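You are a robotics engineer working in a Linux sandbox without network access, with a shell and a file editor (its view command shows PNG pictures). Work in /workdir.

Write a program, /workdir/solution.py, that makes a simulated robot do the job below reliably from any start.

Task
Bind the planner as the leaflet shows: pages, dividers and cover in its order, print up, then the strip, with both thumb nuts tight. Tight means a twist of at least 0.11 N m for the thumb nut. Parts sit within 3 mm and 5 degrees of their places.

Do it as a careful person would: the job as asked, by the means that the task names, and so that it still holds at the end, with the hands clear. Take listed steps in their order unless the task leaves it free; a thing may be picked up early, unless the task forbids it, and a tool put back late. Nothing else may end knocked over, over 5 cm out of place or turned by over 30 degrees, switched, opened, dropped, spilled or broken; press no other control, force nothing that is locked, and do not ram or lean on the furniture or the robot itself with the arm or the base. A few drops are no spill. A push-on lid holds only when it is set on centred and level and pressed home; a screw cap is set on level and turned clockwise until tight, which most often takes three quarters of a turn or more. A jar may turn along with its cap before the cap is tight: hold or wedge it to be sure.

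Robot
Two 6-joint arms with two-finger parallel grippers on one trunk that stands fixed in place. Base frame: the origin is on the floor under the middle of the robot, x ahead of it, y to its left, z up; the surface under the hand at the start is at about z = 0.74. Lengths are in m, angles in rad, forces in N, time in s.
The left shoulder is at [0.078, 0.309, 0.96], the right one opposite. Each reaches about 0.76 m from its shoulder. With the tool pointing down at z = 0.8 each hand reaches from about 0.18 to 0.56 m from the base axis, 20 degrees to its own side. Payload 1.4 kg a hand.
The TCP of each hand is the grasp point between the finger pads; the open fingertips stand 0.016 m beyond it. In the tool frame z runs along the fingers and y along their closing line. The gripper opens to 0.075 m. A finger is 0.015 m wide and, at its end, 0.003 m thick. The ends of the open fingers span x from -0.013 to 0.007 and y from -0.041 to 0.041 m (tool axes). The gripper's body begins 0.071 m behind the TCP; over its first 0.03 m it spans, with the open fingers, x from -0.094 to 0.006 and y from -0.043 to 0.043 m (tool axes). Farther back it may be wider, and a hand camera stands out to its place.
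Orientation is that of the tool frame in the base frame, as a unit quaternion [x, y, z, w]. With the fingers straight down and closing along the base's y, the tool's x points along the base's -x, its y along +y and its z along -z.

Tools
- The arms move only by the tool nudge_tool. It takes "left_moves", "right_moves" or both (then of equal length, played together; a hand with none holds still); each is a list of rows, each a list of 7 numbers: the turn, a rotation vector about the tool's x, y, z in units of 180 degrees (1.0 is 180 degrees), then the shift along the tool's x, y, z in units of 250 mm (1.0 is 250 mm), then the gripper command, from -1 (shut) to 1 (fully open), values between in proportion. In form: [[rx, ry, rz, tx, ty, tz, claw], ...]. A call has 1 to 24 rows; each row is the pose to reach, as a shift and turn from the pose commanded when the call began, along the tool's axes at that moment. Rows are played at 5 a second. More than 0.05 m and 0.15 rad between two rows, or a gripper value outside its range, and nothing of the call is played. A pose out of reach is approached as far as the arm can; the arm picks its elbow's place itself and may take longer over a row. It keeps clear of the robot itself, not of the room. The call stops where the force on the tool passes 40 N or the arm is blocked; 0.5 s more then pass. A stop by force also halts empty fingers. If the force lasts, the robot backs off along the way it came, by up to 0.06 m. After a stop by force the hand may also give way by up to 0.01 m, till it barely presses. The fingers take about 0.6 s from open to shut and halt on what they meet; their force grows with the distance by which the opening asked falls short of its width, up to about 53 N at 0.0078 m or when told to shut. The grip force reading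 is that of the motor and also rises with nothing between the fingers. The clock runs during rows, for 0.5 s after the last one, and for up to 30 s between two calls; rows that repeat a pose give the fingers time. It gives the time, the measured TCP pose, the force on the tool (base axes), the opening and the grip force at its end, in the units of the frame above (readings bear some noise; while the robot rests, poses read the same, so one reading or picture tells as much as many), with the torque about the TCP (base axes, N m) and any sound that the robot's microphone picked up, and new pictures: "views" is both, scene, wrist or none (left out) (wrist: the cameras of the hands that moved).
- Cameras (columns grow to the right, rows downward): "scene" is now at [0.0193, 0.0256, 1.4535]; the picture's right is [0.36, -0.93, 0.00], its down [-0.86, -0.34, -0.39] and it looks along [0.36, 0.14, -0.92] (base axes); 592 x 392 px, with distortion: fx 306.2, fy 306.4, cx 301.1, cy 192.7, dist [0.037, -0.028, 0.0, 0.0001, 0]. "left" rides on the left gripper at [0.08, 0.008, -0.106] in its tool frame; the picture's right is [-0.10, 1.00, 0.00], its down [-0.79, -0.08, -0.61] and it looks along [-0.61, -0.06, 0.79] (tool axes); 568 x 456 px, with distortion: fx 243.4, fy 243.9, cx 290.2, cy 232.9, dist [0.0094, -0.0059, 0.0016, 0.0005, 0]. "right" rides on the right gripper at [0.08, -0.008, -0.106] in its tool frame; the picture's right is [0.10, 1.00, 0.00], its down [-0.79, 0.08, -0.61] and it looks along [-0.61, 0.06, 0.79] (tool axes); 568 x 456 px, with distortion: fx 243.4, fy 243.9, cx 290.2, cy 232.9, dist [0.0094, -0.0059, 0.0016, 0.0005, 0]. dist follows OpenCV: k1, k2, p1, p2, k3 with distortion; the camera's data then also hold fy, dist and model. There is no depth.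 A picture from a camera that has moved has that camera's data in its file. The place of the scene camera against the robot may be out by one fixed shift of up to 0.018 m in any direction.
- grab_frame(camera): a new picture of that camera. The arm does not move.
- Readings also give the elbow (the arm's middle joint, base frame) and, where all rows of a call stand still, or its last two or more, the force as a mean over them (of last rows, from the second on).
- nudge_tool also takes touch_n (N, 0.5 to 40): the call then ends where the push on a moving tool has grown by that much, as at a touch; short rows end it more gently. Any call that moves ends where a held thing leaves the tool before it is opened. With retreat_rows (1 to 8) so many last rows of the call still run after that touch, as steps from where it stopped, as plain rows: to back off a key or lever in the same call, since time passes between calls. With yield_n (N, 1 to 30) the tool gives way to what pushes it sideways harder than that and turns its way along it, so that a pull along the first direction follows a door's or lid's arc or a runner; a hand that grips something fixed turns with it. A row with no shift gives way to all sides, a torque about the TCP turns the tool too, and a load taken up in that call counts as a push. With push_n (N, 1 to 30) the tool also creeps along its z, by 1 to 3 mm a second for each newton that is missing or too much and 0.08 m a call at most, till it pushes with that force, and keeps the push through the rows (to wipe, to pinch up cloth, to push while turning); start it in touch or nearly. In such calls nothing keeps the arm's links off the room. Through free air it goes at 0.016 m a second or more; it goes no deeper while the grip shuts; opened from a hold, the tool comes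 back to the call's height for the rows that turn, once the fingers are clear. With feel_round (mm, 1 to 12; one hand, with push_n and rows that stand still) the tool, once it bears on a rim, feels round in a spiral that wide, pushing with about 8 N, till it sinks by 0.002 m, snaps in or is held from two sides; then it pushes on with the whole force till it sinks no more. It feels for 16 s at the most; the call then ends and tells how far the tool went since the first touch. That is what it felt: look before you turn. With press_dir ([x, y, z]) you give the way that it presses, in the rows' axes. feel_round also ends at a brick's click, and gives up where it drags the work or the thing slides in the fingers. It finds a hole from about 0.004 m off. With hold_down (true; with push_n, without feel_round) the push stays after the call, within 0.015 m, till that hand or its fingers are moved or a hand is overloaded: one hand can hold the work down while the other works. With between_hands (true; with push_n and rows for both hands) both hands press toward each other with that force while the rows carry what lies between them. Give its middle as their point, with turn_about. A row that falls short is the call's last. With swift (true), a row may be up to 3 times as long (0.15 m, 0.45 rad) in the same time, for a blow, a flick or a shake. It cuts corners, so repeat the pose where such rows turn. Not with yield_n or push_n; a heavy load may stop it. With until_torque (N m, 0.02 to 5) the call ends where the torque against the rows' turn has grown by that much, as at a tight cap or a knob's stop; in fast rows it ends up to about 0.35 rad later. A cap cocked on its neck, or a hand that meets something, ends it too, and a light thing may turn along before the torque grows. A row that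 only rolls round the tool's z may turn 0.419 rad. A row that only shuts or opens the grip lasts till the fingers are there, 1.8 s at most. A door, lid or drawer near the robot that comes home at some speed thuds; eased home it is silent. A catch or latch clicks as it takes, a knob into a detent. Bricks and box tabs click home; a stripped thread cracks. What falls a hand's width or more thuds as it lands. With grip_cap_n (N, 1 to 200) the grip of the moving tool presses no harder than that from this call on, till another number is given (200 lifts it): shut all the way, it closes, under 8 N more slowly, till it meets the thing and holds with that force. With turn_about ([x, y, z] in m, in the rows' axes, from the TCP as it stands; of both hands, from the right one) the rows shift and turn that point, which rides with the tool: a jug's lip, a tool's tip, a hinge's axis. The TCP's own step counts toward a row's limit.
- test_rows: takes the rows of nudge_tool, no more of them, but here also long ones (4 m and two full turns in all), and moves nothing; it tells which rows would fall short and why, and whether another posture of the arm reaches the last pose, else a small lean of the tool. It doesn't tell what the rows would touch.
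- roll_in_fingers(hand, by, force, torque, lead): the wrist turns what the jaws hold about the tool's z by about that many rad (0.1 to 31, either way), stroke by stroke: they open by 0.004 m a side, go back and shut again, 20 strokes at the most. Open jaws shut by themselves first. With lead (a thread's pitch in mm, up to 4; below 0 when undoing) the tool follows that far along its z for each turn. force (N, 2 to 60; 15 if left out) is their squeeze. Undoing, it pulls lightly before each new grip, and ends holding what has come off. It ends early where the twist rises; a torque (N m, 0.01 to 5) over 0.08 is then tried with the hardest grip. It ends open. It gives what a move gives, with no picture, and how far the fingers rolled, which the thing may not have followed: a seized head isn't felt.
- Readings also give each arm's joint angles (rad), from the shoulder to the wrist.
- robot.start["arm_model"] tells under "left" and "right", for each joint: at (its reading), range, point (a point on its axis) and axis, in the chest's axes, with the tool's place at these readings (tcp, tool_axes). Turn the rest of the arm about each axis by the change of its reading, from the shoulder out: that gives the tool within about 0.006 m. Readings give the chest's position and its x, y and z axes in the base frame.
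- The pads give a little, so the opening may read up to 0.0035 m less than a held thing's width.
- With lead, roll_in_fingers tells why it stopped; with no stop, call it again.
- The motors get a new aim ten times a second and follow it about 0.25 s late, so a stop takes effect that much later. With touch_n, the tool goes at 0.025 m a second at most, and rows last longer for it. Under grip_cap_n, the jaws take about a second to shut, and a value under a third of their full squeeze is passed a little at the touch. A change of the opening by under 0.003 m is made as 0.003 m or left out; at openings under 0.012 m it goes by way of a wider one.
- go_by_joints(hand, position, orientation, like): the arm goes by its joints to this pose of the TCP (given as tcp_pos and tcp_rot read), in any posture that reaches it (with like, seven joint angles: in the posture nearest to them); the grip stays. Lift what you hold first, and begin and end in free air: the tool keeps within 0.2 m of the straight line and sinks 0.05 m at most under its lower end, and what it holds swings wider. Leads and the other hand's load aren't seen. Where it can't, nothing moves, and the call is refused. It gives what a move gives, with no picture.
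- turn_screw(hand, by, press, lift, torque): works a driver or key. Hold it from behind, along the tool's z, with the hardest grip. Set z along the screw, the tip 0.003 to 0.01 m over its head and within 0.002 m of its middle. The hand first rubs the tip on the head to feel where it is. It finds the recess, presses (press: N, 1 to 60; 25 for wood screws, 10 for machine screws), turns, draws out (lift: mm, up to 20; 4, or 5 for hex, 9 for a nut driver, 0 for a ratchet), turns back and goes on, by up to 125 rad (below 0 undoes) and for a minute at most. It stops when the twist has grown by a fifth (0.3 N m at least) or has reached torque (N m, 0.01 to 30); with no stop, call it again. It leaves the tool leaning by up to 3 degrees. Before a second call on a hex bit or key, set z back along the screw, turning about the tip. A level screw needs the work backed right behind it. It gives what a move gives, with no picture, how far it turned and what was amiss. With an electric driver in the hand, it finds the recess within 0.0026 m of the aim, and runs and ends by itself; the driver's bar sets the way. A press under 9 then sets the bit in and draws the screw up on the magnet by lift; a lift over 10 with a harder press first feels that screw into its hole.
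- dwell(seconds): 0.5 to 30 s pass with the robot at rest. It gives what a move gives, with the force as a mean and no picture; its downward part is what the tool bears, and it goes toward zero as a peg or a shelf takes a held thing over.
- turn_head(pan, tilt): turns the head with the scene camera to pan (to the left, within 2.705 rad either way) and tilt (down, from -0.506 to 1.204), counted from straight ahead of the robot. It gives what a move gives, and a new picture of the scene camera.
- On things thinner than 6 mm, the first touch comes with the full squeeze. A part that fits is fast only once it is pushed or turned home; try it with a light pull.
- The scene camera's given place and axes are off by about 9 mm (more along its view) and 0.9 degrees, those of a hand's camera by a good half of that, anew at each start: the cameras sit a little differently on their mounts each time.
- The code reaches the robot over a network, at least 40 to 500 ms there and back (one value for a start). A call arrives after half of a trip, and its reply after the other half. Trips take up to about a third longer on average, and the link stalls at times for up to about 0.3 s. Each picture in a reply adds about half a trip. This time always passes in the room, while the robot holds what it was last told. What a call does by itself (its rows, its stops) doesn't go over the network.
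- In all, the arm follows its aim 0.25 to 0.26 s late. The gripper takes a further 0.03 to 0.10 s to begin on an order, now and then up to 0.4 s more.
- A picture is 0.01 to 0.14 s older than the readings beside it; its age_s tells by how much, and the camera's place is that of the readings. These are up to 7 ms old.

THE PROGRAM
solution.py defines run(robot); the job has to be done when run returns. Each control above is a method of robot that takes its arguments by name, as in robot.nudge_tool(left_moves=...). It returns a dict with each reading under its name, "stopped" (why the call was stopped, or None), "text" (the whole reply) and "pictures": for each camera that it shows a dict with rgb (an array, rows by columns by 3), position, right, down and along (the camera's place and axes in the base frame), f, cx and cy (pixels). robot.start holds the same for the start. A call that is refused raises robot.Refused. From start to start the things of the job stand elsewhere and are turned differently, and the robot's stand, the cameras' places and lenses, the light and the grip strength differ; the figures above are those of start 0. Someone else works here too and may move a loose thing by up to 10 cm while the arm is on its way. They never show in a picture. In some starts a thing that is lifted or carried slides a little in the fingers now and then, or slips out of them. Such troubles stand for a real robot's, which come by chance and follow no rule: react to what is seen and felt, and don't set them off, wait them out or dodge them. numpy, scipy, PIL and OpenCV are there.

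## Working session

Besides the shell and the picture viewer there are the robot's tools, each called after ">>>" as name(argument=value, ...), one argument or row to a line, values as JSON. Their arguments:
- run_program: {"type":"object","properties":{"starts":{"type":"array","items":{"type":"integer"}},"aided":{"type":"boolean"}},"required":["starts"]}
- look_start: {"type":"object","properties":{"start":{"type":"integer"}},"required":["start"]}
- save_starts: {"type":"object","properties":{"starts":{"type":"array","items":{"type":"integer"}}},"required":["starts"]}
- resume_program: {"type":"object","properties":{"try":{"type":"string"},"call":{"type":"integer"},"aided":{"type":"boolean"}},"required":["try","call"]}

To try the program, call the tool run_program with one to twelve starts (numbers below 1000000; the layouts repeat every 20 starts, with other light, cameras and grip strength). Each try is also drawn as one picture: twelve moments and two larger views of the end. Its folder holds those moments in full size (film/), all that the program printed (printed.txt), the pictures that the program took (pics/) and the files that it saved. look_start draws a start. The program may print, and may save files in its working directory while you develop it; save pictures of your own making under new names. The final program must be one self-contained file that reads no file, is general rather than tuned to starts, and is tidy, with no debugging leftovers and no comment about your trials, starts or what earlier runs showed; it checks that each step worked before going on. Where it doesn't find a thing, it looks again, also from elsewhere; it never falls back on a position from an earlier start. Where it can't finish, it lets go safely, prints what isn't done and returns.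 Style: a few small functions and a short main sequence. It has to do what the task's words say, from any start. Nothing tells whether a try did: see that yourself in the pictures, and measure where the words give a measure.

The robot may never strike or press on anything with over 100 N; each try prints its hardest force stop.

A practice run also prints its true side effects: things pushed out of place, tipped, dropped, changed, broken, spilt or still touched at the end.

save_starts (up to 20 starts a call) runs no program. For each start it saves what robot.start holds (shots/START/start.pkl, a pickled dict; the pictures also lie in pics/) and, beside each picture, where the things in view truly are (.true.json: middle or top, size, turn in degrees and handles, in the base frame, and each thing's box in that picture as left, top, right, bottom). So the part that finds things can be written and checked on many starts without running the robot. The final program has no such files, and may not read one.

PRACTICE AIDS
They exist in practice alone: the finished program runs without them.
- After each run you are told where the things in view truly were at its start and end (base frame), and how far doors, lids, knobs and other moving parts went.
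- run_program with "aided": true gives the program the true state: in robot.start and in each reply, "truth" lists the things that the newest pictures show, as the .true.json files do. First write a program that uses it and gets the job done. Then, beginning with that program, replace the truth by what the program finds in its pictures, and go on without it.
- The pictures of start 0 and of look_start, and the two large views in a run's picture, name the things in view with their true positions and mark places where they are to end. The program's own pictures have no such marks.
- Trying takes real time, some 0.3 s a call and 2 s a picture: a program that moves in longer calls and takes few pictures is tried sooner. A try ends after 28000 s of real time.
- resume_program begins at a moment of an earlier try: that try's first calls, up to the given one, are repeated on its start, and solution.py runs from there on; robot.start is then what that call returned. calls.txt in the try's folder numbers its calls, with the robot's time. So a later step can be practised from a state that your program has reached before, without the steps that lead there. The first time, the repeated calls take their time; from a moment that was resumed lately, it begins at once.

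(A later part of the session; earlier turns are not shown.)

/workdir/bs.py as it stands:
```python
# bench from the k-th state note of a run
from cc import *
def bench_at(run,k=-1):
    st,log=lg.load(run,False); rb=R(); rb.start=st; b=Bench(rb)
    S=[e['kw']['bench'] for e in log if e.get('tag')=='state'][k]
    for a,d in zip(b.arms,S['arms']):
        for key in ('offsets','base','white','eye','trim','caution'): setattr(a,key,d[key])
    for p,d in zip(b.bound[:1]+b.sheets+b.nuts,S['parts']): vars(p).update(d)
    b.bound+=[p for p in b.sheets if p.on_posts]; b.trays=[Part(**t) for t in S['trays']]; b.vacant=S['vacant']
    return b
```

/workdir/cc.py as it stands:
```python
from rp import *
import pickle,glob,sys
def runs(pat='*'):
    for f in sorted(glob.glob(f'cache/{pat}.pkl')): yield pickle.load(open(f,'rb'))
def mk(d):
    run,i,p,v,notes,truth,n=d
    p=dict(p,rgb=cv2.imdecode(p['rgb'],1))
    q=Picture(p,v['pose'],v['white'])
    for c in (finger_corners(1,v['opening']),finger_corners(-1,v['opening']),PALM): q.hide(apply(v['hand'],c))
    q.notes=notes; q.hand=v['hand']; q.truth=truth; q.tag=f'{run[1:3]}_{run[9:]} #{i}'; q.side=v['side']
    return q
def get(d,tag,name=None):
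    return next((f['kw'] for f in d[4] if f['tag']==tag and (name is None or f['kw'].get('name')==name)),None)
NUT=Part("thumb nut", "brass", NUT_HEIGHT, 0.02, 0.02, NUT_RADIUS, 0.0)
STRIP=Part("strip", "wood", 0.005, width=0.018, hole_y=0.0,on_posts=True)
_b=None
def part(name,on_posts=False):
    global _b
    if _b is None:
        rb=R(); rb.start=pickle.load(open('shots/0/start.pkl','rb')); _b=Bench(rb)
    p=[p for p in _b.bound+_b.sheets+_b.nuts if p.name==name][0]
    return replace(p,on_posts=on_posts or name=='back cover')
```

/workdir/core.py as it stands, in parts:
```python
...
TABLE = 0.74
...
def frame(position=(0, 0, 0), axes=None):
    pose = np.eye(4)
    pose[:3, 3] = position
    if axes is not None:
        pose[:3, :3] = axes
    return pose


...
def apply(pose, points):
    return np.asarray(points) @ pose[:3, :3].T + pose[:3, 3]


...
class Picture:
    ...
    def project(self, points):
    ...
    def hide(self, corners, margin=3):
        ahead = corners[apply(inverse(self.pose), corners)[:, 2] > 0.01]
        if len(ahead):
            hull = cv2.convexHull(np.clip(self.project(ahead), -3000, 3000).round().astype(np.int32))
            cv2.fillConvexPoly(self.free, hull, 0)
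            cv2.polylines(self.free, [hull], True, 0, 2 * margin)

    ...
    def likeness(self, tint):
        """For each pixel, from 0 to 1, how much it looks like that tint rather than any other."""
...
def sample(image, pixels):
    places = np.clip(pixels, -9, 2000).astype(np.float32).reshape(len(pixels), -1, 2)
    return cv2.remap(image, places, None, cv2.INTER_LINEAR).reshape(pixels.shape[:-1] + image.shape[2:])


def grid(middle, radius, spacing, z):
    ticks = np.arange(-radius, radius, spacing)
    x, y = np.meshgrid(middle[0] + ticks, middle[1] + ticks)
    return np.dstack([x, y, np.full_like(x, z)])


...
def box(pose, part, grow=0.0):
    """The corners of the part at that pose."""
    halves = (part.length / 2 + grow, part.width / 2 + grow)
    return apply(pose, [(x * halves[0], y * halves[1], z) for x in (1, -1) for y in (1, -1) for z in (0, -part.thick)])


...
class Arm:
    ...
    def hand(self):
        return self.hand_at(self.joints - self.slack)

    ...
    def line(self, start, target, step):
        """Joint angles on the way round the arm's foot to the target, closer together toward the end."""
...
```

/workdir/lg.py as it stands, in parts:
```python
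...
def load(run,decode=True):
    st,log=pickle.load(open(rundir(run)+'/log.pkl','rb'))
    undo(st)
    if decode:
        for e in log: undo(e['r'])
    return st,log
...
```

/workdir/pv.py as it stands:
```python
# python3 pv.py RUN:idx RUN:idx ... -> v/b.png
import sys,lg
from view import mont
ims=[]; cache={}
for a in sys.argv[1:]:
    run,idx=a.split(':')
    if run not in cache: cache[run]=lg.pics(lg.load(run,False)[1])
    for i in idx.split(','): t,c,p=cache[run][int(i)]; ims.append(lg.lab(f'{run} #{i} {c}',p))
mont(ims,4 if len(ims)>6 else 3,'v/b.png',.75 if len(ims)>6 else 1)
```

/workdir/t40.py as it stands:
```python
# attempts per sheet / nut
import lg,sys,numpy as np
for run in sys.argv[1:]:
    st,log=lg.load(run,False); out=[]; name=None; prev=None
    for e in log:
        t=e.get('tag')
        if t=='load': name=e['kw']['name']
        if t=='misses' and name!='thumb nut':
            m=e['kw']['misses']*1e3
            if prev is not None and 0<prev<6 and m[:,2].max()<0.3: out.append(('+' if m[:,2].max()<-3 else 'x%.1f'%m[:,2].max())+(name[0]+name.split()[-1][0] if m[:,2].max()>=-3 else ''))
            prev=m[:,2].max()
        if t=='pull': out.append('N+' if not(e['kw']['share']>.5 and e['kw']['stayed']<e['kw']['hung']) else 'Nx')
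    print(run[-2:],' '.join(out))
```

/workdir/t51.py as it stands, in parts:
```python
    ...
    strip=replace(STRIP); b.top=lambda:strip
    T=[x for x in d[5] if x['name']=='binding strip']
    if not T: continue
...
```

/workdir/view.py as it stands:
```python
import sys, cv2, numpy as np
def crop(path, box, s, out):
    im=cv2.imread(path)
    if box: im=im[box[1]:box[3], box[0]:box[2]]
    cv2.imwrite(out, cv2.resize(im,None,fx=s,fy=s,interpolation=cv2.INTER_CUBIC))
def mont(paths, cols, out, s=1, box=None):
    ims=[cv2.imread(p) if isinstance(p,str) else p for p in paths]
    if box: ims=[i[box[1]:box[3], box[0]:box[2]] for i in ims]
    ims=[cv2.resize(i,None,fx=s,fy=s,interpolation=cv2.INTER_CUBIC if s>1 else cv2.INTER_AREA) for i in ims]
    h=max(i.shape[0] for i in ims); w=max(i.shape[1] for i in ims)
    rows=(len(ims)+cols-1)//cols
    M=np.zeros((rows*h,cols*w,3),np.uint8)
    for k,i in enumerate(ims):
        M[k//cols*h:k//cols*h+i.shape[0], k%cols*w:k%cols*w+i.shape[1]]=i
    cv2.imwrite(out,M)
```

```bash
cd /workdir && for r in 40 41; do python3 tr.py 040_start$r pull twist strip trouble around | awk '{print}' | cut -c1-120 > o_$r.txt; grep -c . o_$r.txt; done; grep -n -B8 -A3 trouble o_40.txt | head -40; tail -12 o_40.txt; echo; tail -12 o_41.txt; python3 t40.py 040_start40 040_start41 040_start43 040_start44 040_start48 040_start54 | tail -20 | cut -c1-200
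```

```text
167
150
1-457#167 twist angle=1 turned=0.991 sunk=0.79 stopped= || 
2-460#169 pull share=0.824 stayed=16.9 hung=0.241
3:481#178 trouble could not get the fingers round the thumb nut
4-528#193 twist angle=1 turned=0.992 sunk=0.9 stopped= || 
5-531#195 pull share=0.516 stayed=8.11 hung=12.1
6-559#203 twist angle=1 turned=0.991 sunk=1.69 stopped= || 
1154#313 around miss=-1.1 0.3 -0.7
1158#313 twist angle=1 turned=44.1 sunk=2.64 stopped=stopped in row 8 (left hand): the torque grew by the amount  || 
1162#314 strip pose=(320 31 39.6 2d) swing=-0.0349 score=108
1165#315 around miss=-0.1 -0.4 1.7
1169#315 twist angle=1 turned=44.7 sunk=4.09 stopped=stopped in row 9 (left hand): the torque grew by the amount  || 
1173#316 strip pose=(316 31 39.6 3d) swing=-0.0175 score=121
1176#317 around miss=-1.2 0.2 -1.5
1180#317 twist angle=1 turned=45.3 sunk=2.2 stopped=stopped in row 9 (left hand): the torque grew by the amount  || 
1184#318 strip pose=(311 31 39.6 5d) swing=-0.0349 score=117
1187#319 around miss=2.0 -0.0 1.9
1191#319 twist angle=1 turned=46 sunk=6.2 stopped=stopped in row 9 (left hand): the torque grew by the amount  || 
1195#320 strip pose=(309 31 39.6 5d) swing=0 score=133

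1021#272 around miss=1.2 -1.0 1.3
1025#272 twist angle=1 turned=43.7 sunk=2.15 stopped=stopped in row 10 (left hand): the torque grew by the amount || 
1029#273 strip pose=(410 98 41.6 -12d) swing=0.0349 score=31.2
1032#274 around miss=0.6 0.1 0.6
1036#274 twist angle=1 turned=44.3 sunk=2.05 stopped=stopped in row 9 (left hand): the torque grew by the amount  || 
1040#275 strip pose=(407 97 41.6 -10d) swing=-0.0349 score=25.7
1043#276 around miss=-0.1 -0.2 -0.3
1047#276 twist angle=1 turned=45 sunk=2.86 stopped=stopped in row 9 (left hand): the torque grew by the amount  || 
1051#277 strip pose=(406 98 41.6 -10d) swing=0 score=14.3
1054#278 around miss=-1.7 1.0 -0.6
1058#278 twist angle=1 turned=45.7 sunk=2.51 stopped=stopped in row 10 (left hand): the torque grew by the amount || 
1062#279 strip pose=(403 99 41.6 -10d) swing=0 score=10.9
40 x-2.0gp + + + + x-1.6pp + + + x-0.8ss x-1.2ss + N+ Nx N+
41 + + + + + + + x0.3ss N+ N+
43 + + + + + + + + Nx N+
44 + + + + + + + + N+
48 + + + + + x-1.7pd x-1.8pd x-1.7pd x-2.0pd x-1.0pd x-1.0pd + + + N+
54 + + +
```

```bash
cd /workdir && python3 tr.py 038_start21 180 222 | cut -c1-170; python3 tr.py 037_start23 288 345 | grep -v -E "planner|misses" | cut -c1-170 | head -40
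```

```text
182#70 load green divider share=0.891 slip=0.2 -0.2 3.1 65.3 -52.1 -7.1
182#70 planner share=0.286 moved=0.1 -0.0 0.0 -0.0 0.0 0.0
182#70 misses misses=-5.5 0.0 1.2 -5.7 -1.2 7.4
185#71 load green divider share=0.885 slip=0.0 0.0 1.0 20.6 -30.8 1.1
185#71 planner share=0 moved=0.0 0.0 0.0 0.0 0.0 0.0
185#71 misses misses=-16.2 0.2 -14.4 -16.3 0.5 -11.1
187 nudge_tool !! stopped in row 10 (right hand): the held thing left the tool; the commanded pose is now the measured one  t: 491.7 left_tcp_pos: [0.2757, 0.4862, 0.9754
189#72 trouble lost hold of the green divider
195#73 inspect green divider left hint=(420 143 14.5 58d) found=(429 119 14.1 100d)
197#74 sight green divider share=0.93 pose=(428 118 14.6 100d) was=(429 119 14.1 100d)
199#75 sight green divider share=0.907 pose=(427 117 14.6 99d) was=(428 118 14.6 100d)
201#76 sight green divider share=0.866 pose=(427 117 14.4 99d) was=(427 117 14.6 99d)
201#76 grasp green divider miss=0.9 -0.7 -4.0 depth=0.006
203#77 sight green divider share=0.878 pose=(427 117 14.2 99d) was=(427 117 14.4 99d)
203#77 grasp green divider miss=1.0 -0.7 -3.9 depth=0.006
204#77 gripped green divider opening=0.0568
205 nudge_tool !! stopped in row 5 (left hand): the held thing left the tool; the commanded pose is now the measured one  t: 537.3 left_tcp_pos: [0.4248, 0.1389, 0.8178] 
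206#77 trouble lost hold of the green divider
210#78 inspect green divider left hint=(432 114 14.2 98d) found=(437 116 12.8 106d)
212#79 sight green divider share=0.953 pose=(437 118 14.8 106d) was=(437 116 12.8 106d)
214#80 sight green divider share=0.907 pose=(437 119 14.7 106d) was=(437 118 14.8 106d)
216#81 sight green divider share=0.901 pose=(436 119 13.2 107d) was=(437 119 14.7 106d)
216#81 grasp green divider miss=1.3 1.8 -3.6 depth=0.006
218#82 sight green divider share=0.884 pose=(436 119 12.9 106d) was=(436 119 13.2 107d)
218#82 grasp green divider miss=1.0 1.7 -3.8 depth=0.006
219#82 gripped green divider opening=0.0568
220 nudge_tool !! stopped in row 4 (left hand): the held thing left the tool; the commanded pose is now the measured one  t: 571.8 left_tcp_pos: [0.4309, 0.1414, 0.8184] 
221#82 trouble lost hold of the green divider
288#110 sight front cover share=0.895 pose=(613 377 14.4 -87d) was=(613 378 14.3 -87d)
288#110 grasp front cover miss=-0.5 -1.0 -6.0 depth=0.006
290#110 gripped front cover opening=0.055
291 nudge_tool !! stopped in row 4 (left hand): the held thing left the tool; the commanded pose is now the measured one  t: 851.5 left_tcp_pos: [0.6127, 0.405, 0.8167] l
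292#110 trouble lost hold of the front cover
296#111 inspect front cover left hint=(617 378 14.4 -87d) found=(615 377 16.8 -87d)
299#112 sight front cover share=1 pose=(614 376 15.4 -87d) was=(615 377 16.8 -87d)
301#113 sight front cover share=0.971 pose=(613 376 15.7 -87d) was=(614 376 15.4 -87d)
303#114 sight front cover share=0.907 pose=(614 377 15.1 -87d) was=(613 376 15.7 -87d)
303#114 grasp front cover miss=-0.5 -1.8 -6.2 depth=0.006
305#114 gripped front cover opening=0
305#114 trouble lost hold of the front cover
309#115 inspect front cover left hint=(612 377 15.1 -87d) found=(640 376 15.5 -89d)
309#115 state 
```

```bash
cd /workdir && rm -f v/b.png; python3 pv.py 038_start21:71,72,73,75,77,78; grep -h "green divider" runs/038_start21/printed.txt | head -3 | cut -c1-300; ls runs/038_start21; python3 - <<'E'
import lg
st,log=lg.load('038_start21',False); n=0
for e in log:
    if e['call']!='note':
        n+=1
        if 185<n<222 and e['r'].get('truth'):
            print(n,[(t['name'][:9],t['centre'],t['foot_top_z'],t['yaw'],t['tilt']) for t in e['r']['truth'] if t['name'] in('green divider','green page block')])
E
```

```text
Trying again: lost hold of the green divider.
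Trying again: lost hold of the green divider.
Trying again: lost hold of the green divider.
calls.txt
film
film.png
log.pkl
pics
printed.txt
solution.py
186 [('green pag', [0.436, 0.157, 0.747], [0.743, 0.751], 59.0, 0), ('green div', [0.4, 0.123, 0.797], [0.761, 0.832], 58.0, 24)]
187 [('green pag', [0.436, 0.157, 0.747], [0.743, 0.751], 59.0, 0), ('green div', [0.425, 0.126, 0.752], [0.751, 0.753], 100.0, 0)]
188 [('green pag', [0.436, 0.157, 0.747], [0.743, 0.751], 59.0, 0), ('green div', [0.425, 0.126, 0.752], [0.751, 0.753], 100.0, 0)]
189 [('green pag', [0.436, 0.157, 0.747], [0.743, 0.751], 59.0, 0), ('green div', [0.425, 0.126, 0.752], [0.751, 0.753], 100.0, 0)]
190 [('green pag', [0.436, 0.157, 0.747], [0.743, 0.751], 59.0, 0), ('green div', [0.425, 0.126, 0.752], [0.751, 0.753], 100.0, 0)]
191 [('green pag', [0.436, 0.157, 0.747], [0.743, 0.751], 59.0, 0), ('green div', [0.425, 0.126, 0.752], [0.751, 0.753], 100.0, 0)]
192 [('green pag', [0.436, 0.157, 0.747], [0.743, 0.751], 59.0, 0), ('green div', [0.425, 0.126, 0.752], [0.751, 0.753], 100.0, 0)]
193 [('green pag', [0.436, 0.157, 0.747], [0.743, 0.751], 59.0, 0), ('green div', [0.425, 0.126, 0.752], [0.751, 0.753], 100.0, 0)]
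194 [('green pag', [0.436, 0.157, 0.747], [0.743, 0.751], 59.0, 0), ('green div', [0.425, 0.126, 0.752], [0.751, 0.753], 100.0, 0)]
195 [('green pag', [0.436, 0.157, 0.747], [0.743, 0.751], 59.0, 0), ('green div', [0.425, 0.126, 0.752], [0.751, 0.753], 100.0, 0)]
196 [('green pag', [0.436, 0.157, 0.747], [0.743, 0.751], 59.0, 0), ('green div', [0.425, 0.126, 0.752], [0.751, 0.753], 100.0, 0)]
197 [('green pag', [0.436, 0.157, 0.747], [0.743, 0.751], 59.0, 0), ('green div', [0.425, 0.126, 0.752], [0.751, 0.753], 100.0, 0)]
198 [('green pag', [0.436, 0.157, 0.747], [0.743, 0.751], 59.0, 0), ('green div', [0.425, 0.126, 0.752], [0.751, 0.753], 100.0, 0)]
199 [('green pag', [0.436, 0.157, 0.747], [0.743, 0.751], 59.0, 0), ('green div', [0.425, 0.126, 0.752], [0.751, 0.753], 100.0, 0)]
200 [('green pag', [0.436, 0.157, 0.747], [0.743, 0.751], 59.0, 0), ('green div', [0.425, 0.126, 0.752], [0.751, 0.753], 100.0, 0)]
201 [('green pag', [0.436, 0.157, 0.747], [0.743, 0.751], 59.0, 0), ('green div', [0.425, 0.126, 0.752], [0.751, 0.753], 100.0, 0)]
202 [('green pag', [0.436, 0.157, 0.747], [0.743, 0.751], 59.0, 0), ('green div', [0.425, 0.126, 0.752], [0.751, 0.753], 100.0, 0)]
203 [('green pag', [0.436, 0.157, 0.747], [0.743, 0.751], 59.0, 0), ('green div', [0.425, 0.126, 0.752], [0.751, 0.753], 100.0, 0)]
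204 [('green pag', [0.441, 0.154, 0.747], [0.743, 0.751], 63.0, 0), ('green div', [0.431, 0.123, 0.752], [0.751, 0.753], 107.0, 0)]
205 [('green pag', [0.442, 0.154, 0.747], [0.743, 0.751], 63.0, 0), ('green div', [0.433, 0.123, 0.752], [0.751, 0.753], 106.0, 0)]
206 [('green pag', [0.442, 0.154, 0.747], [0.743, 0.751], 63.0, 0), ('green div', [0.433, 0.123, 0.752], [0.751, 0.753], 106.0, 0)]
207 [('green pag', [0.442, 0.154, 0.747], [0.743, 0.751], 63.0, 0), ('green div', [0.433, 0.123, 0.752], [0.751, 0.753], 106.0, 0)]
208 [('green pag', [0.442, 0.154, 0.747], [0.743, 0.751], 63.0, 0), ('green div', [0.433, 0.123, 0.752], [0.751, 0.753], 106.0, 0)]
209 [('green pag', [0.442, 0.154, 0.747], [0.743, 0.751], 63.0, 0), ('green div', [0.433, 0.123, 0.752], [0.751, 0.753], 106.0, 0)]
210 [('green pag', [0.442, 0.154, 0.747], [0.743, 0.751], 63.0, 0), ('green div', [0.433, 0.123, 0.752], [0.751, 0.753], 106.0, 0)]
211 [('green pag', [0.442, 0.154, 0.747], [0.743, 0.751], 63.0, 0), ('green div', [0.433, 0.123, 0.752], [0.751, 0.753], 106.0, 0)]
212 [('green pag', [0.442, 0.154, 0.747], [0.743, 0.751], 63.0, 0), ('green div', [0.433, 0.123, 0.752], [0.751, 0.753], 106.0, 0)]
213 [('green pag', [0.442, 0.154, 0.747], [0.743, 0.751], 63.0, 0), ('green div', [0.433, 0.123, 0.752], [0.751, 0.753], 106.0, 0)]
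214 [('green pag', [0.442, 0.154, 0.747], [0.743, 0.751], 63.0, 0), ('green div', [0.433, 0.123, 0.752], [0.751, 0.753], 106.0, 0)]
215 [('green pag', [0.442, 0.154, 0.747], [0.743, 0.751], 63.0, 0), ('green div', [0.433, 0.123, 0.752], [0.751, 0.753], 106.0, 0)]
216 [('green pag', [0.442, 0.154, 0.747], [0.743, 0.751], 63.0, 0), ('green div', [0.433, 0.123, 0.752], [0.751, 0.753], 106.0, 0)]
217 [('green pag', [0.442, 0.154, 0.747], [0.743, 0.751], 63.0, 0), ('green div', [0.433, 0.123, 0.752], [0.751, 0.753], 106.0, 0)]
218 [('green pag', [0.442, 0.154, 0.747], [0.743, 0.751], 63.0, 0), ('green div', [0.433, 0.123, 0.752], [0.751, 0.753], 106.0, 0)]
219 [('green pag', [0.447, 0.155, 0.747], [0.743, 0.751], 66.0, 0), ('green div', [0.438, 0.127, 0.752], [0.751, 0.753], 116.0, 0)]
220 [('green pag', [0.448, 0.155, 0.747], [0.743, 0.751], 66.0, 0), ('green div', [0.44, 0.127, 0.752], [0.751, 0.753], 115.0, 0)]
221 [('green pag', [0.448, 0.155, 0.747], [0.743, 0.751], 66.0, 0), ('green div', [0.44, 0.127, 0.752], [0.751, 0.753], 115.0, 0)]
```

View /workdir/v/b.png

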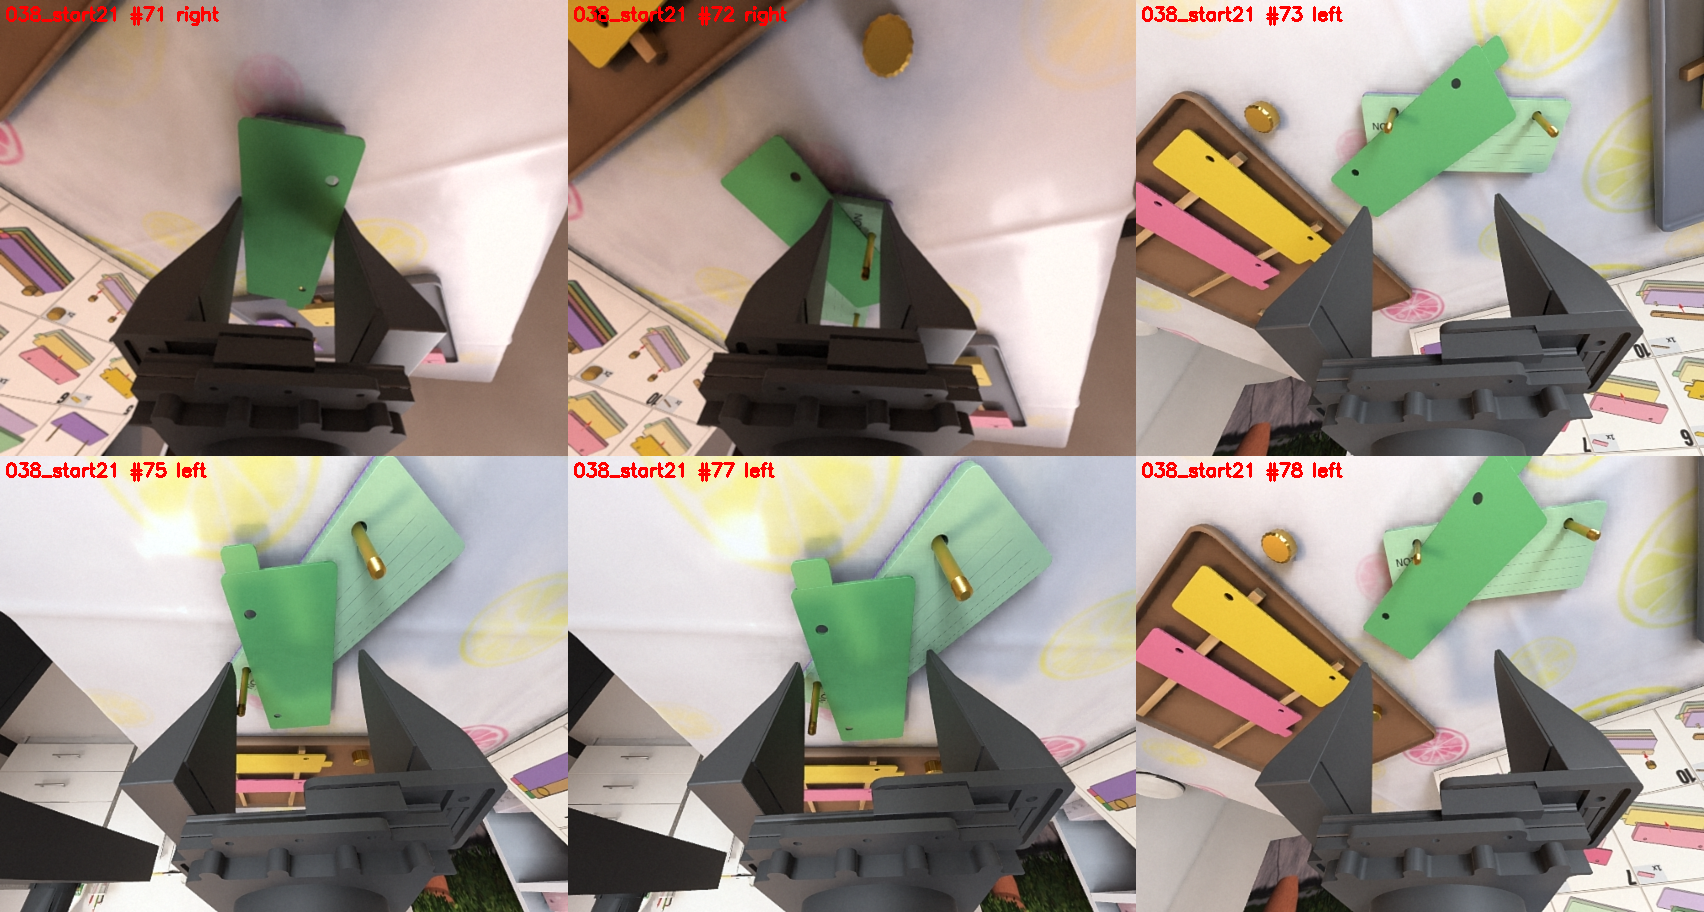

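```bash
cd /workdir && cat > t71.py <<'E'
# collect pull events
from cc import *
import os
out=[]
for run in sorted(r for r in os.listdir('runs') if r[:3] in('037','038','039','040')):
    st,log=lg.load(run,False); looks=[]; i=-1; strip=None
    for e in log:
        if e['call']!='note':
            for c,p in (e['r'].get('pictures') or {}).items():
                i+=1
                if 'view' in e: looks=(looks+[(run,i,p,e['view'],[],e['r'].get('truth'),0)])[-2:]
        elif e['tag']=='sight' and e['kw']['name']=='strip': strip=e['kw']['pose']
        elif e['tag']=='pull': out.append((looks[0],looks[1],e['kw'],strip))
pickle.dump(out,open('pulls.pkl','wb')); print(len(out))
E
python3 t71.py; cat > t72.py <<'E'
from cc import *
def compare(before,after,hand0,hand1):
    nut=frame(hand0[:3,3])
    pts=grid(hand0[:2,3],0.03,0.001,TABLE+0.038)
    def colours(p,px): return sample(np.log(cv2.GaussianBlur(p.rgb,(0,0),2)+20),px)
    px0,px1=before.project(pts),after.project(pts)
    ok=(sample(before.free,px0)*sample(after.free,px0)*sample(after.free,px1)>0.99)&(sample(before.likeness('purple')+before.likeness('wood'),px0)>0.5)
    c=colours(before,px0)
    return [np.abs(colours(after,px)-c)[ok].mean() for px in (px1,px0)],ok.sum(),np.linalg.norm(px1-px0,axis=-1).mean()
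for a,b,kw,strip in pickle.load(open('pulls.pkl','rb')):
    p,q=mk(a),mk(b)
    for x in (p,q): x.hide(box(x.hand@frame((0,0,-0.0155))@frame(axes=np.diag([1,-1,-1.])),NUT),2)
    (s,h),n,d=compare(p,q,p.hand,q.hand)
    tr=''
    if a[5]:
        S=[[t for t in x[5] if t['name']=='binding strip'] for x in (a,b)]
        if S[0] and S[1]: tr='true move %.0f'%(1e3*np.linalg.norm(np.subtract(S[0][0]['centre'],S[1][0]['centre'])))
    print(p.tag,'old %.2f %.1f %.1f'%(kw['share'],kw['stayed'],kw['hung']),'| new stayed %.3f hung %.3f ratio %.2f n %d d %.0f'%(s,h,s/h,n,d),tr)
E
python3 t72.py
```

```text
61
37_20 #170 old 0.90 7.9 1.0 | new stayed 0.173 hung 0.026 ratio 6.67 n 367 d 8 true move 12
37_20 #212 old 0.78 10.6 3.2 | new stayed 0.176 hung 0.080 ratio 2.21 n 440 d 12 true move 9
37_21 #152 old 0.92 5.8 13.9 | new stayed 0.130 hung 0.195 ratio 0.67 n 503 d 8 true move 0
37_21 #157 old 0.91 3.4 10.8 | new stayed 0.103 hung 0.152 ratio 0.68 n 510 d 9 true move 1
37_21 #162 old 0.93 1.4 7.4 | new stayed 0.042 hung 0.093 ratio 0.46 n 546 d 7 true move 0
37_21 #179 old 0.94 3.9 11.0 | new stayed 0.061 hung 0.199 ratio 0.31 n 588 d 10 true move 0
37_21 #184 old 0.93 4.4 12.7 | new stayed 0.130 hung 0.241 ratio 0.54 n 473 d 9 true move 0
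37_21 #190 old 0.92 0.1 9.5 | new stayed 0.034 hung 0.234 ratio 0.14 n 557 d 10 true move 0
37_21 #207 old 0.97 3.1 12.7 | new stayed 0.041 hung 0.240 ratio 0.17 n 553 d 11 true move 0
37_21 #212 old 0.94 5.1 14.1 | new stayed 0.142 hung 0.271 ratio 0.53 n 502 d 10 true move 0
37_21 #217 old 0.96 3.5 11.7 | new stayed 0.124 hung 0.265 ratio 0.47 n 494 d 9 true move 0
37_21 #235 old 0.90 5.9 14.5 | new stayed 0.035 hung 0.225 ratio 0.16 n 571 d 10 true move 0
37_21 #240 old 0.95 0.5 9.8 | new stayed 0.048 hung 0.248 ratio 0.19 n 573 d 10 true move 0
37_21 #244 old 0.98 4.5 8.1 | new stayed 0.042 hung 0.037 ratio 1.13 n 621 d 4 true move 7
37_21 #296 old 0.96 1.7 10.4 | new stayed 0.036 hung 0.156 ratio 0.23 n 724 d 11 true move 0
37_21 #300 old 0.89 1.1 10.0 | new stayed 0.152 hung 0.224 ratio 0.68 n 693 d 10 true move 0
37_21 #305 old 0.96 0.8 7.9 | new stayed 0.059 hung 0.152 ratio 0.39 n 741 d 8 true move 0
37_27 #160 old 0.97 0.5 15.2 | new stayed 0.035 hung 0.198 ratio 0.17 n 242 d 15 true move 0
37_27 #165 old 0.98 10.4 0.7 | new stayed 0.173 hung 0.021 ratio 8.40 n 272 d 10 true move 12
37_27 #230 old 0.91 7.0 2.5 | new stayed 0.180 hung 0.098 ratio 1.83 n 607 d 8 true move 6
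37_29 #160 old 0.97 0.5 11.4 | new stayed 0.105 hung 0.291 ratio 0.36 n 246 d 11 true move 0
37_29 #164 old 0.83 6.4 2.4 | new stayed 0.176 hung 0.107 ratio 1.65 n 256 d 8 true move 8
37_29 #214 old 0.84 2.9 1.5 | new stayed 0.057 hung 0.040 ratio 1.45 n 441 d 4 true move 8
37_31 #151 old 0.74 4.2 5.8 | new stayed 0.071 hung 0.026 ratio 2.71 n 638 d 4 true move 12
37_31 #157 old 0.52 4.4 6.7 | new stayed 0.150 hung 0.043 ratio 3.45 n 392 d 7 true move 13
37_31 #163 old 0.14 2.6 12.2 | new stayed 0.219 hung 0.101 ratio 2.16 n 255 d 10 true move 11
37_31 #231 old 0.92 3.2 20.1 | new stayed 0.180 hung 0.306 ratio 0.59 n 1109 d 23 true move 3
37_31 #238 old 0.35 20.0 9.3 | new stayed 0.317 hung 0.011 ratio 29.10 n 1110 d 21 true move 13
37_32 #146 old 0.98 8.7 6.4 | new stayed 0.155 hung 0.051 ratio 3.03 n 392 d 15 true move 12
37_32 #193 old 0.83 1.0 9.5 | new stayed 0.148 hung 0.056 ratio 2.64 n 513 d 10 true move 9
37_32 #197 old 0.50 8.6 18.4 | new stayed 0.091 hung 0.054 ratio 1.66 n 732 d 10 true move 10
37_36 #209 old 0.89 10.3 0.3 | new stayed 0.123 hung 0.015 ratio 8.41 n 460 d 10 true move 9
37_36 #257 old 0.81 9.1 0.4 | new stayed 0.165 hung 0.031 ratio 5.34 n 615 d 9 true move 9
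37_39 #150 old 0.93 9.3 9.5 | new stayed 0.035 hung 0.245 ratio 0.14 n 645 d 13 true move 0
37_39 #155 old 0.85 6.7 3.8 | new stayed 0.132 hung 0.013 ratio 10.24 n 629 d 10 true move 11
38_20 #178 old 0.73 16.2 0.9 | new stayed 0.223 hung 0.054 ratio 4.11 n 400 d 17 true move 9
38_22 #156 old 0.68 12.7 8.9 | new stayed 0.186 hung 0.021 ratio 8.66 n 297 d 21 true move 13
38_22 #180 old 0.93 21.0 1.0 | new stayed 0.184 hung 0.046 ratio 4.03 n 611 d 21 true move 12
38_23 #177 old 0.73 11.0 8.5 | new stayed 0.236 hung 0.034 ratio 7.02 n 303 d 18 true move 10
38_25 #182 old 0.88 13.6 2.1 | new stayed 0.254 hung 0.021 ratio 12.22 n 375 d 14 true move 7
38_25 #202 old 0.84 13.3 4.5 | new stayed 0.193 hung 0.044 ratio 4.41 n 410 d 16 true move 8
38_26 #159 old 0.63 13.7 0.7 | new stayed 0.230 hung 0.043 ratio 5.36 n 424 d 14 true move 6
38_26 #187 old 0.78 13.4 4.5 | new stayed 0.254 hung 0.059 ratio 4.30 n 322 d 18 true move 8
38_28 #318 old 0.86 21.4 1.0 | new stayed 0.142 hung 0.076 ratio 1.86 n 787 d 20 true move 12
38_30 #149 old 0.88 16.7 0.8 | new stayed 0.218 hung 0.073 ratio 2.97 n 512 d 17 true move 11
38_30 #166 old 0.84 14.1 0.6 | new stayed 0.184 hung 0.010 ratio 18.74 n 425 d 14 true move 10
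38_33 #154 old 0.81 19.0 1.2 | new stayed 0.133 hung 0.015 ratio 8.74 n 753 d 18 true move 11
38_33 #180 old 0.98 18.2 0.8 | new stayed 0.165 hung 0.019 ratio 8.55 n 841 d 18 true move 10
38_34 #174 old 0.96 16.7 0.5 | new stayed 0.264 hung 0.089 ratio 2.96 n 381 d 17 true move 11
38_34 #195 old 0.72 15.9 0.5 | new stayed 0.252 hung 0.108 ratio 2.33 n 571 d 16 true move 11
38_39 #152 old 0.81 13.0 1.1 | new stayed 0.249 hung 0.025 ratio 9.88 n 522 d 14 true move 9
38_39 #169 old 0.75 16.3 0.6 | new stayed 0.226 hung 0.081 ratio 2.79 n 408 d 17 true move 7
40_40 #168 old 0.82 16.9 0.2 | new stayed 0.222 hung 0.042 ratio 5.23 n 316 d 17 
40_40 #194 old 0.52 8.1 12.1 | new stayed 0.229 hung 0.060 ratio 3.83 n 553 d 20 
40_40 #204 old 0.25 6.3 14.8 | new stayed 0.206 hung 0.072 ratio 2.85 n 262 d 16 
40_41 #157 old 0.86 17.4 0.1 | new stayed 0.175 hung 0.024 ratio 7.21 n 292 d 17 
40_41 #175 old 0.94 17.4 2.5 | new stayed 0.179 hung 0.013 ratio 13.34 n 636 d 18 
40_43 #161 old 0.55 8.1 9.0 | new stayed 0.248 hung 0.062 ratio 4.00 n 326 d 16 
40_43 #169 old 0.14 3.6 25.3 | new stayed 0.216 hung 0.010 ratio 21.43 n 397 d 22 
40_44 #174 old 0.98 23.0 0.2 | new stayed 0.219 hung 0.136 ratio 1.61 n 427 d 23 
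40_48 #190 old 0.76 22.7 0.8 | new stayed 0.234 hung 0.098 ratio 2.38 n 773 d 22 
```

```bash
cd /workdir && python3 tr.py 040_start40 462 484 | grep -v sight | cut -c1-150; echo; python3 tr.py 040_start44 330 385 | grep -E "grasp|trouble|gripped|strip" | cut -c1-150|head -30; echo; python3 tr.py 040_start48 262 400 misses trouble gripped planner | cut -c1-110 | awk '/planner/{p=$3" "$4" "$5" "$6; next} {print $0, "|", p}' | head -60
```

```text
463#169 state 
465#170 inspect thumb nut left hint=(308 22 15.5 -0d) found=(308 20 15.8 -0d)
471#173 grasp thumb nut miss=-1.5 0.2 -1.9 depth=0.0105
473#174 grasp thumb nut miss=-1.9 0.1 -1.6 depth=0.0105
475#175 grasp thumb nut miss=-1.6 0.1 -2.2 depth=0.0105
477#176 grasp thumb nut miss=-1.7 -0.0 -2.0 depth=0.0105
479#177 grasp thumb nut miss=-2.0 -0.2 -1.6 depth=0.0105
481#178 grasp thumb nut miss=-2.3 -0.4 -1.2 depth=0.0105
481#178 trouble could not get the fingers round the thumb nut

330#126 gripped front cover opening=0.0551
347#132 inspect strip right hint=(608 -4 17.1 91d) found=(606 -4 17.0 90d)
349#133 sight strip share=0.979 pose=(605 -5 16.5 91d) was=(606 -4 17.0 90d)
351#134 sight strip share=0.979 pose=(605 -5 16.8 91d) was=(605 -5 16.5 91d)
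353#135 sight strip share=0.972 pose=(605 -6 14.1 91d) was=(605 -5 16.8 91d)
353#135 grasp strip miss=-0.2 0.1 -1.4 depth=0.006
355#136 sight strip share=0.972 pose=(605 -6 13.5 91d) was=(605 -6 14.1 91d)
355#136 grasp strip miss=-0.2 0.0 -1.5 depth=0.006
357#137 sight strip share=0.979 pose=(605 -5 13.4 91d) was=(605 -6 13.5 91d)
357#137 grasp strip miss=-0.4 0.0 -1.5 depth=0.006
359#138 sight strip share=0.965 pose=(606 -3 13.6 91d) was=(605 -5 13.4 91d)
359#138 grasp strip miss=0.4 -0.9 -1.4 depth=0.006
361#139 sight strip share=0.948 pose=(607 -4 13.6 91d) was=(606 -3 13.6 91d)
361#139 grasp strip miss=7.1 -6.7 -8.4 depth=0.006
364#140 sight strip share=0.965 pose=(608 -3 14.0 91d) was=(607 -4 13.6 91d)
364#140 grasp strip miss=-0.5 -0.2 -1.6 depth=0.006
364#140 trouble could not get the fingers round the strip
368#141 inspect strip right hint=(608 -3 14.0 91d) found=(608 -1 16.9 91d)
370#142 sight strip share=0.993 pose=(607 -2 17.1 91d) was=(608 -1 16.9 91d)
372#143 sight strip share=0.993 pose=(607 -2 16.9 91d) was=(607 -2 17.1 91d)
374#144 sight strip share=1 pose=(606 -2 14.3 91d) was=(607 -2 16.9 91d)
374#144 grasp strip miss=-0.5 0.5 -0.7 depth=0.006
376#145 sight strip share=0.986 pose=(607 -1 14.1 91d) was=(606 -2 14.3 91d)
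376#145 grasp strip miss=-0.8 0.5 -0.6 depth=0.006
378#146 sight strip share=0.866 pose=(609 0 15.0 91d) was=(607 -1 14.1 91d)
378#146 grasp strip miss=4.7 -3.7 -6.3 depth=0.006
380#146 gripped strip opening=0.0177

266#99 gripped pink divider opening=0.0554 | 
269#100 misses misses=1.2 -0.8 21.4 1.2 -1.3 21.6 | share=0.737 moved=-0.4 0.1 -0.1
272#101 misses misses=-0.7 -1.7 2.5 -0.7 -1.5 2.1 | share=0.719 moved=-0.6 -0.2 -0.0
275#102 misses misses=0.8 -0.9 3.9 0.7 -1.7 3.6 | share=0.765 moved=-0.5 -0.0 -0.0
278#103 misses misses=-0.4 -1.5 1.1 -0.4 -1.2 1.3 | share=0.75 moved=-0.8 -0.3 -0.1
281#104 misses misses=-0.1 -0.0 4.2 -0.1 -0.3 3.8 | share=0.697 moved=-0.7 -0.2 -0.0
283#105 misses misses=0.3 0.2 -2.4 0.3 -0.0 -1.7 | share=0.625 moved=-1.0 -0.1 -0.1
286#106 misses misses=-1.4 -1.5 18.2 -1.4 -1.4 17.6 | share=0.861 moved=-0.5 0.2 -0.0
289#107 misses misses=0.8 0.5 1.4 0.8 0.8 1.6 | share=0.765 moved=-0.6 -0.1 -0.0
292#108 misses misses=-0.4 1.1 3.9 -0.4 1.3 3.7 | share=0.794 moved=-0.5 -0.2 -0.0
295#109 misses misses=0.2 -1.2 3.2 0.2 -0.8 3.2 | share=0.735 moved=-0.6 0.4 -0.0
298#110 misses misses=-0.2 1.7 3.0 -0.2 1.1 2.9 | share=0.853 moved=-0.6 -0.4 -0.0
301#111 misses misses=-1.0 0.0 1.9 -1.0 -0.0 2.1 | share=0.75 moved=-0.7 -0.3 -0.1
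303#112 misses misses=-0.7 -0.2 -2.4 -0.7 -0.2 -1.8 | share=0.781 moved=-1.0 -0.0 -0.1
306#113 misses misses=1.4 0.2 19.9 1.4 0.2 19.8 | share=0.778 moved=-0.6 0.3 -0.1
309#114 misses misses=0.8 -0.3 2.4 0.8 -0.5 2.3 | share=0.875 moved=-0.7 -0.2 -0.0
312#115 misses misses=0.2 0.5 4.6 0.2 0.4 4.4 | share=0.812 moved=-0.8 -0.2 -0.1
314#116 misses misses=-1.9 -1.0 -2.2 -1.9 -1.1 -1.7 | share=0.846 moved=1.1 0.0 0.1
317#117 misses misses=-1.4 -2.2 18.6 -1.4 -1.9 19.0 | share=0.778 moved=-0.5 0.1 -0.0
320#118 misses misses=0.7 -1.3 1.7 0.7 -1.5 1.9 | share=0.735 moved=-0.7 0.0 -0.0
323#119 misses misses=0.8 0.8 3.4 0.8 1.0 3.3 | share=0.794 moved=-0.6 0.2 -0.0
326#120 misses misses=-0.5 0.4 2.7 -0.5 -0.1 2.5 | share=0.844 moved=-0.8 0.1 -0.0
328#121 misses misses=-2.5 0.0 -2.4 -2.5 -0.4 -2.0 | share=0.821 moved=1.1 0.3 0.1
329#121 trouble could not get the pink divider on the posts | share=0.821 moved=1.1 0.3 0.1
357#128 gripped pink divider opening=0.055 | share=0.821 moved=1.1 0.3 0.1
360#129 misses misses=-1.3 2.6 18.5 -1.3 2.9 18.1 | share=1 moved=-0.2 -0.3 0.0
363#130 misses misses=0.8 1.3 2.7 0.8 1.2 2.6 | share=0.938 moved=0.0 -0.1 -0.0
366#131 misses misses=-1.3 -1.1 3.2 -1.3 -0.8 3.0 | share=0.906 moved=-0.1 -0.0 -0.0
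369#132 misses misses=1.0 0.3 3.4 1.0 0.1 3.2 | share=0.941 moved=-0.3 -0.1 -0.0
371#133 misses misses=1.0 -0.4 -1.6 1.0 -0.6 -1.0 | share=0.875 moved=-0.3 -0.1 -0.1
374#134 misses misses=-3.9 -1.1 18.6 -3.9 -1.0 18.7 | share=0.971 moved=0.0 0.6 0.0
377#135 misses misses=0.9 1.7 2.4 0.9 1.4 2.6 | share=0.941 moved=-0.0 0.6 -0.1
380#136 misses misses=-0.0 -0.8 2.2 -0.0 -0.9 2.2 | share=0.941 moved=0.0 0.6 0.0
383#137 misses misses=-0.4 0.3 4.2 -0.4 0.5 3.8 | share=0.941 moved=0.0 0.5 -0.0
385#138 misses misses=-0.2 0.3 -1.7 -0.2 0.4 -1.0 | share=0.812 moved=-0.3 0.4 -0.0
388#139 misses misses=0.9 -1.9 18.6 0.9 -2.1 17.9 | share=0.941 moved=-0.2 0.8 -0.0
391#140 misses misses=-1.3 1.1 3.1 -1.3 0.8 2.9 | share=0.733 moved=-0.1 0.0 -0.0
394#141 misses misses=-0.3 -1.6 1.7 -0.3 -1.4 1.9 | share=0.806 moved=0.1 0.7 -0.0
397#142 misses misses=0.9 -0.7 3.4 0.9 -0.9 3.4 | share=0.938 moved=0.0 1.0 -0.0
400#143 misses misses=-0.6 -0.0 2.0 -0.6 -0.2 1.8 | share=0.933 moved=0.2 0.8 -0.0
```

```bash
cd /workdir && rm -f v/b.png; python3 pv.py 040_start44:133,135,144,146 040_start40:171,174
```

```text
(no output)
```

View /workdir/v/b.png

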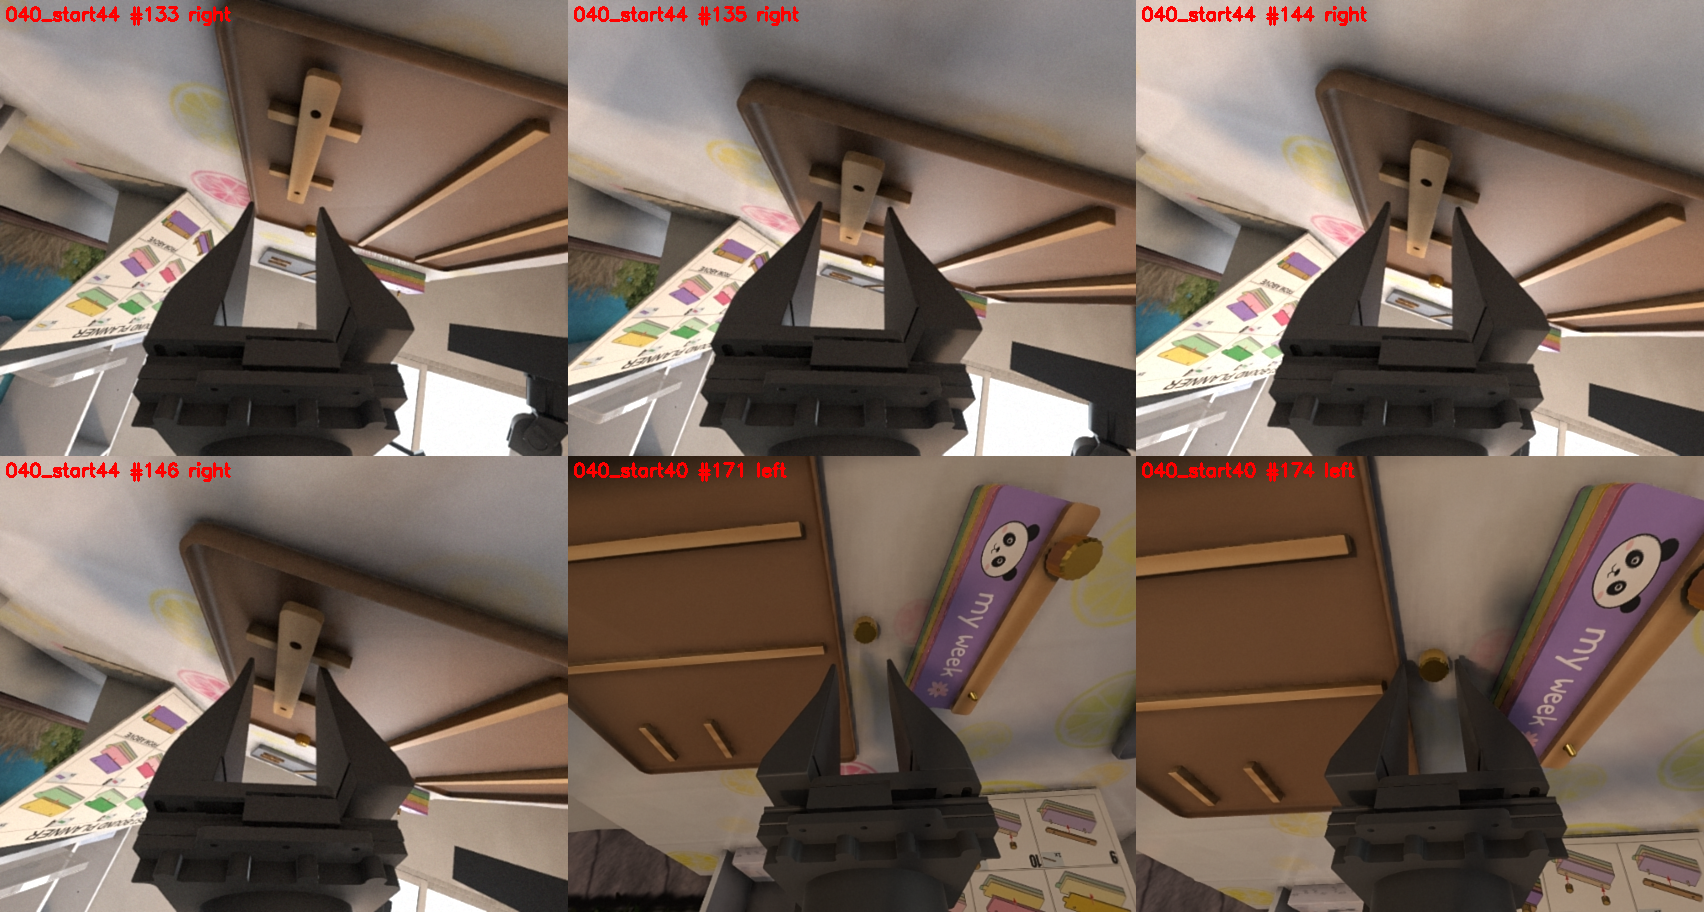

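```bash
cd /workdir && cat > t73.py <<'E'
# orthographic views of trays in the part's frame, from the hand pictures
from bs import *
def look(run,idx):
    st,log=lg.load(run,False); i=-1
    for k,e in enumerate(log):
        if e['call']!='note':
            for c,p in (e['r'].get('pictures') or {}).items():
                i+=1
                if i==idx:
                    notes=list(itertools.takewhile(lambda f:f['call']=='note',log[k+1:]))
                    return mk((run,i,p,e['view'],notes,None,0))
if __name__=='__main__':
    ims=[]
    for run,idx,name in (('040_start44',132,'strip'),('040_start54',66,'yellow divider')):
        p=look(run,idx); pose=p.notes[0]['kw']['found'][0]
        for z in (-part(name).thick,):
            pts=apply(pose,grid((0,0),0.14,0.0004,z)); im=sample(p.rgb,p.project(pts)).astype(np.uint8)[...,::-1].copy()
            for k in range(-14,15): 
                cv2.line(im,(350+25*k,345),(350+25*k,355),(255,255,255) if k%5 else (0,0,255)); cv2.line(im,(345,350+25*k),(355,350+25*k),(255,255,255) if k%5 else (0,0,255))
            ims.append(im)
    cv2.imwrite('v/b.png',np.hstack(ims))
E
rm -f v/b.png; python3 t73.py; python3 - <<'E'
import json,glob,numpy as np
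for s in (0,4,8,14):
    T=json.load(open(glob.glob(f'/workdir/shots/{s}/pics/*scene*.true.json')[0]))
    T=T if isinstance(T,list) else T.get('things',T)
    for t in T:
        if 'tray' in t['name']: print(s,{k:v for k,v in t.items() if k not in('box',)})
E
```

```text
0 {'name': 'brown divider tray', 'centre': [0.33, -0.132, 0.746], 'size': [0.28, 0.3, 0.012], 'yaw': -91.0, 'tilt': 0, 'foot_top_z': [0.74, 0.752]}
0 {'name': 'grey page tray', 'centre': [0.342, 0.438, 0.746], 'size': [0.28, 0.3, 0.012], 'yaw': -79.0, 'tilt': 0, 'foot_top_z': [0.74, 0.752]}
4 {'name': 'grey page tray', 'centre': [0.516, 0.561, 0.746], 'size': [0.28, 0.3, 0.012], 'yaw': -98.0, 'tilt': 0, 'foot_top_z': [0.74, 0.752]}
8 {'name': 'grey page tray', 'centre': [0.41, 0.48, 0.746], 'size': [0.28, 0.3, 0.012], 'yaw': -88.0, 'tilt': 0, 'foot_top_z': [0.74, 0.752]}
8 {'name': 'brown divider tray', 'centre': [0.399, -0.069, 0.746], 'size': [0.28, 0.3, 0.012], 'yaw': -93.0, 'tilt': 0, 'foot_top_z': [0.74, 0.752]}
14 {'name': 'brown divider tray', 'centre': [0.434, -0.068, 0.746], 'size': [0.28, 0.3, 0.012], 'yaw': -89.0, 'tilt': 0, 'foot_top_z': [0.74, 0.752]}
14 {'name': 'grey page tray', 'centre': [0.453, 0.495, 0.746], 'size': [0.28, 0.3, 0.012], 'yaw': -75.0, 'tilt': 0, 'foot_top_z': [0.74, 0.752]}
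```

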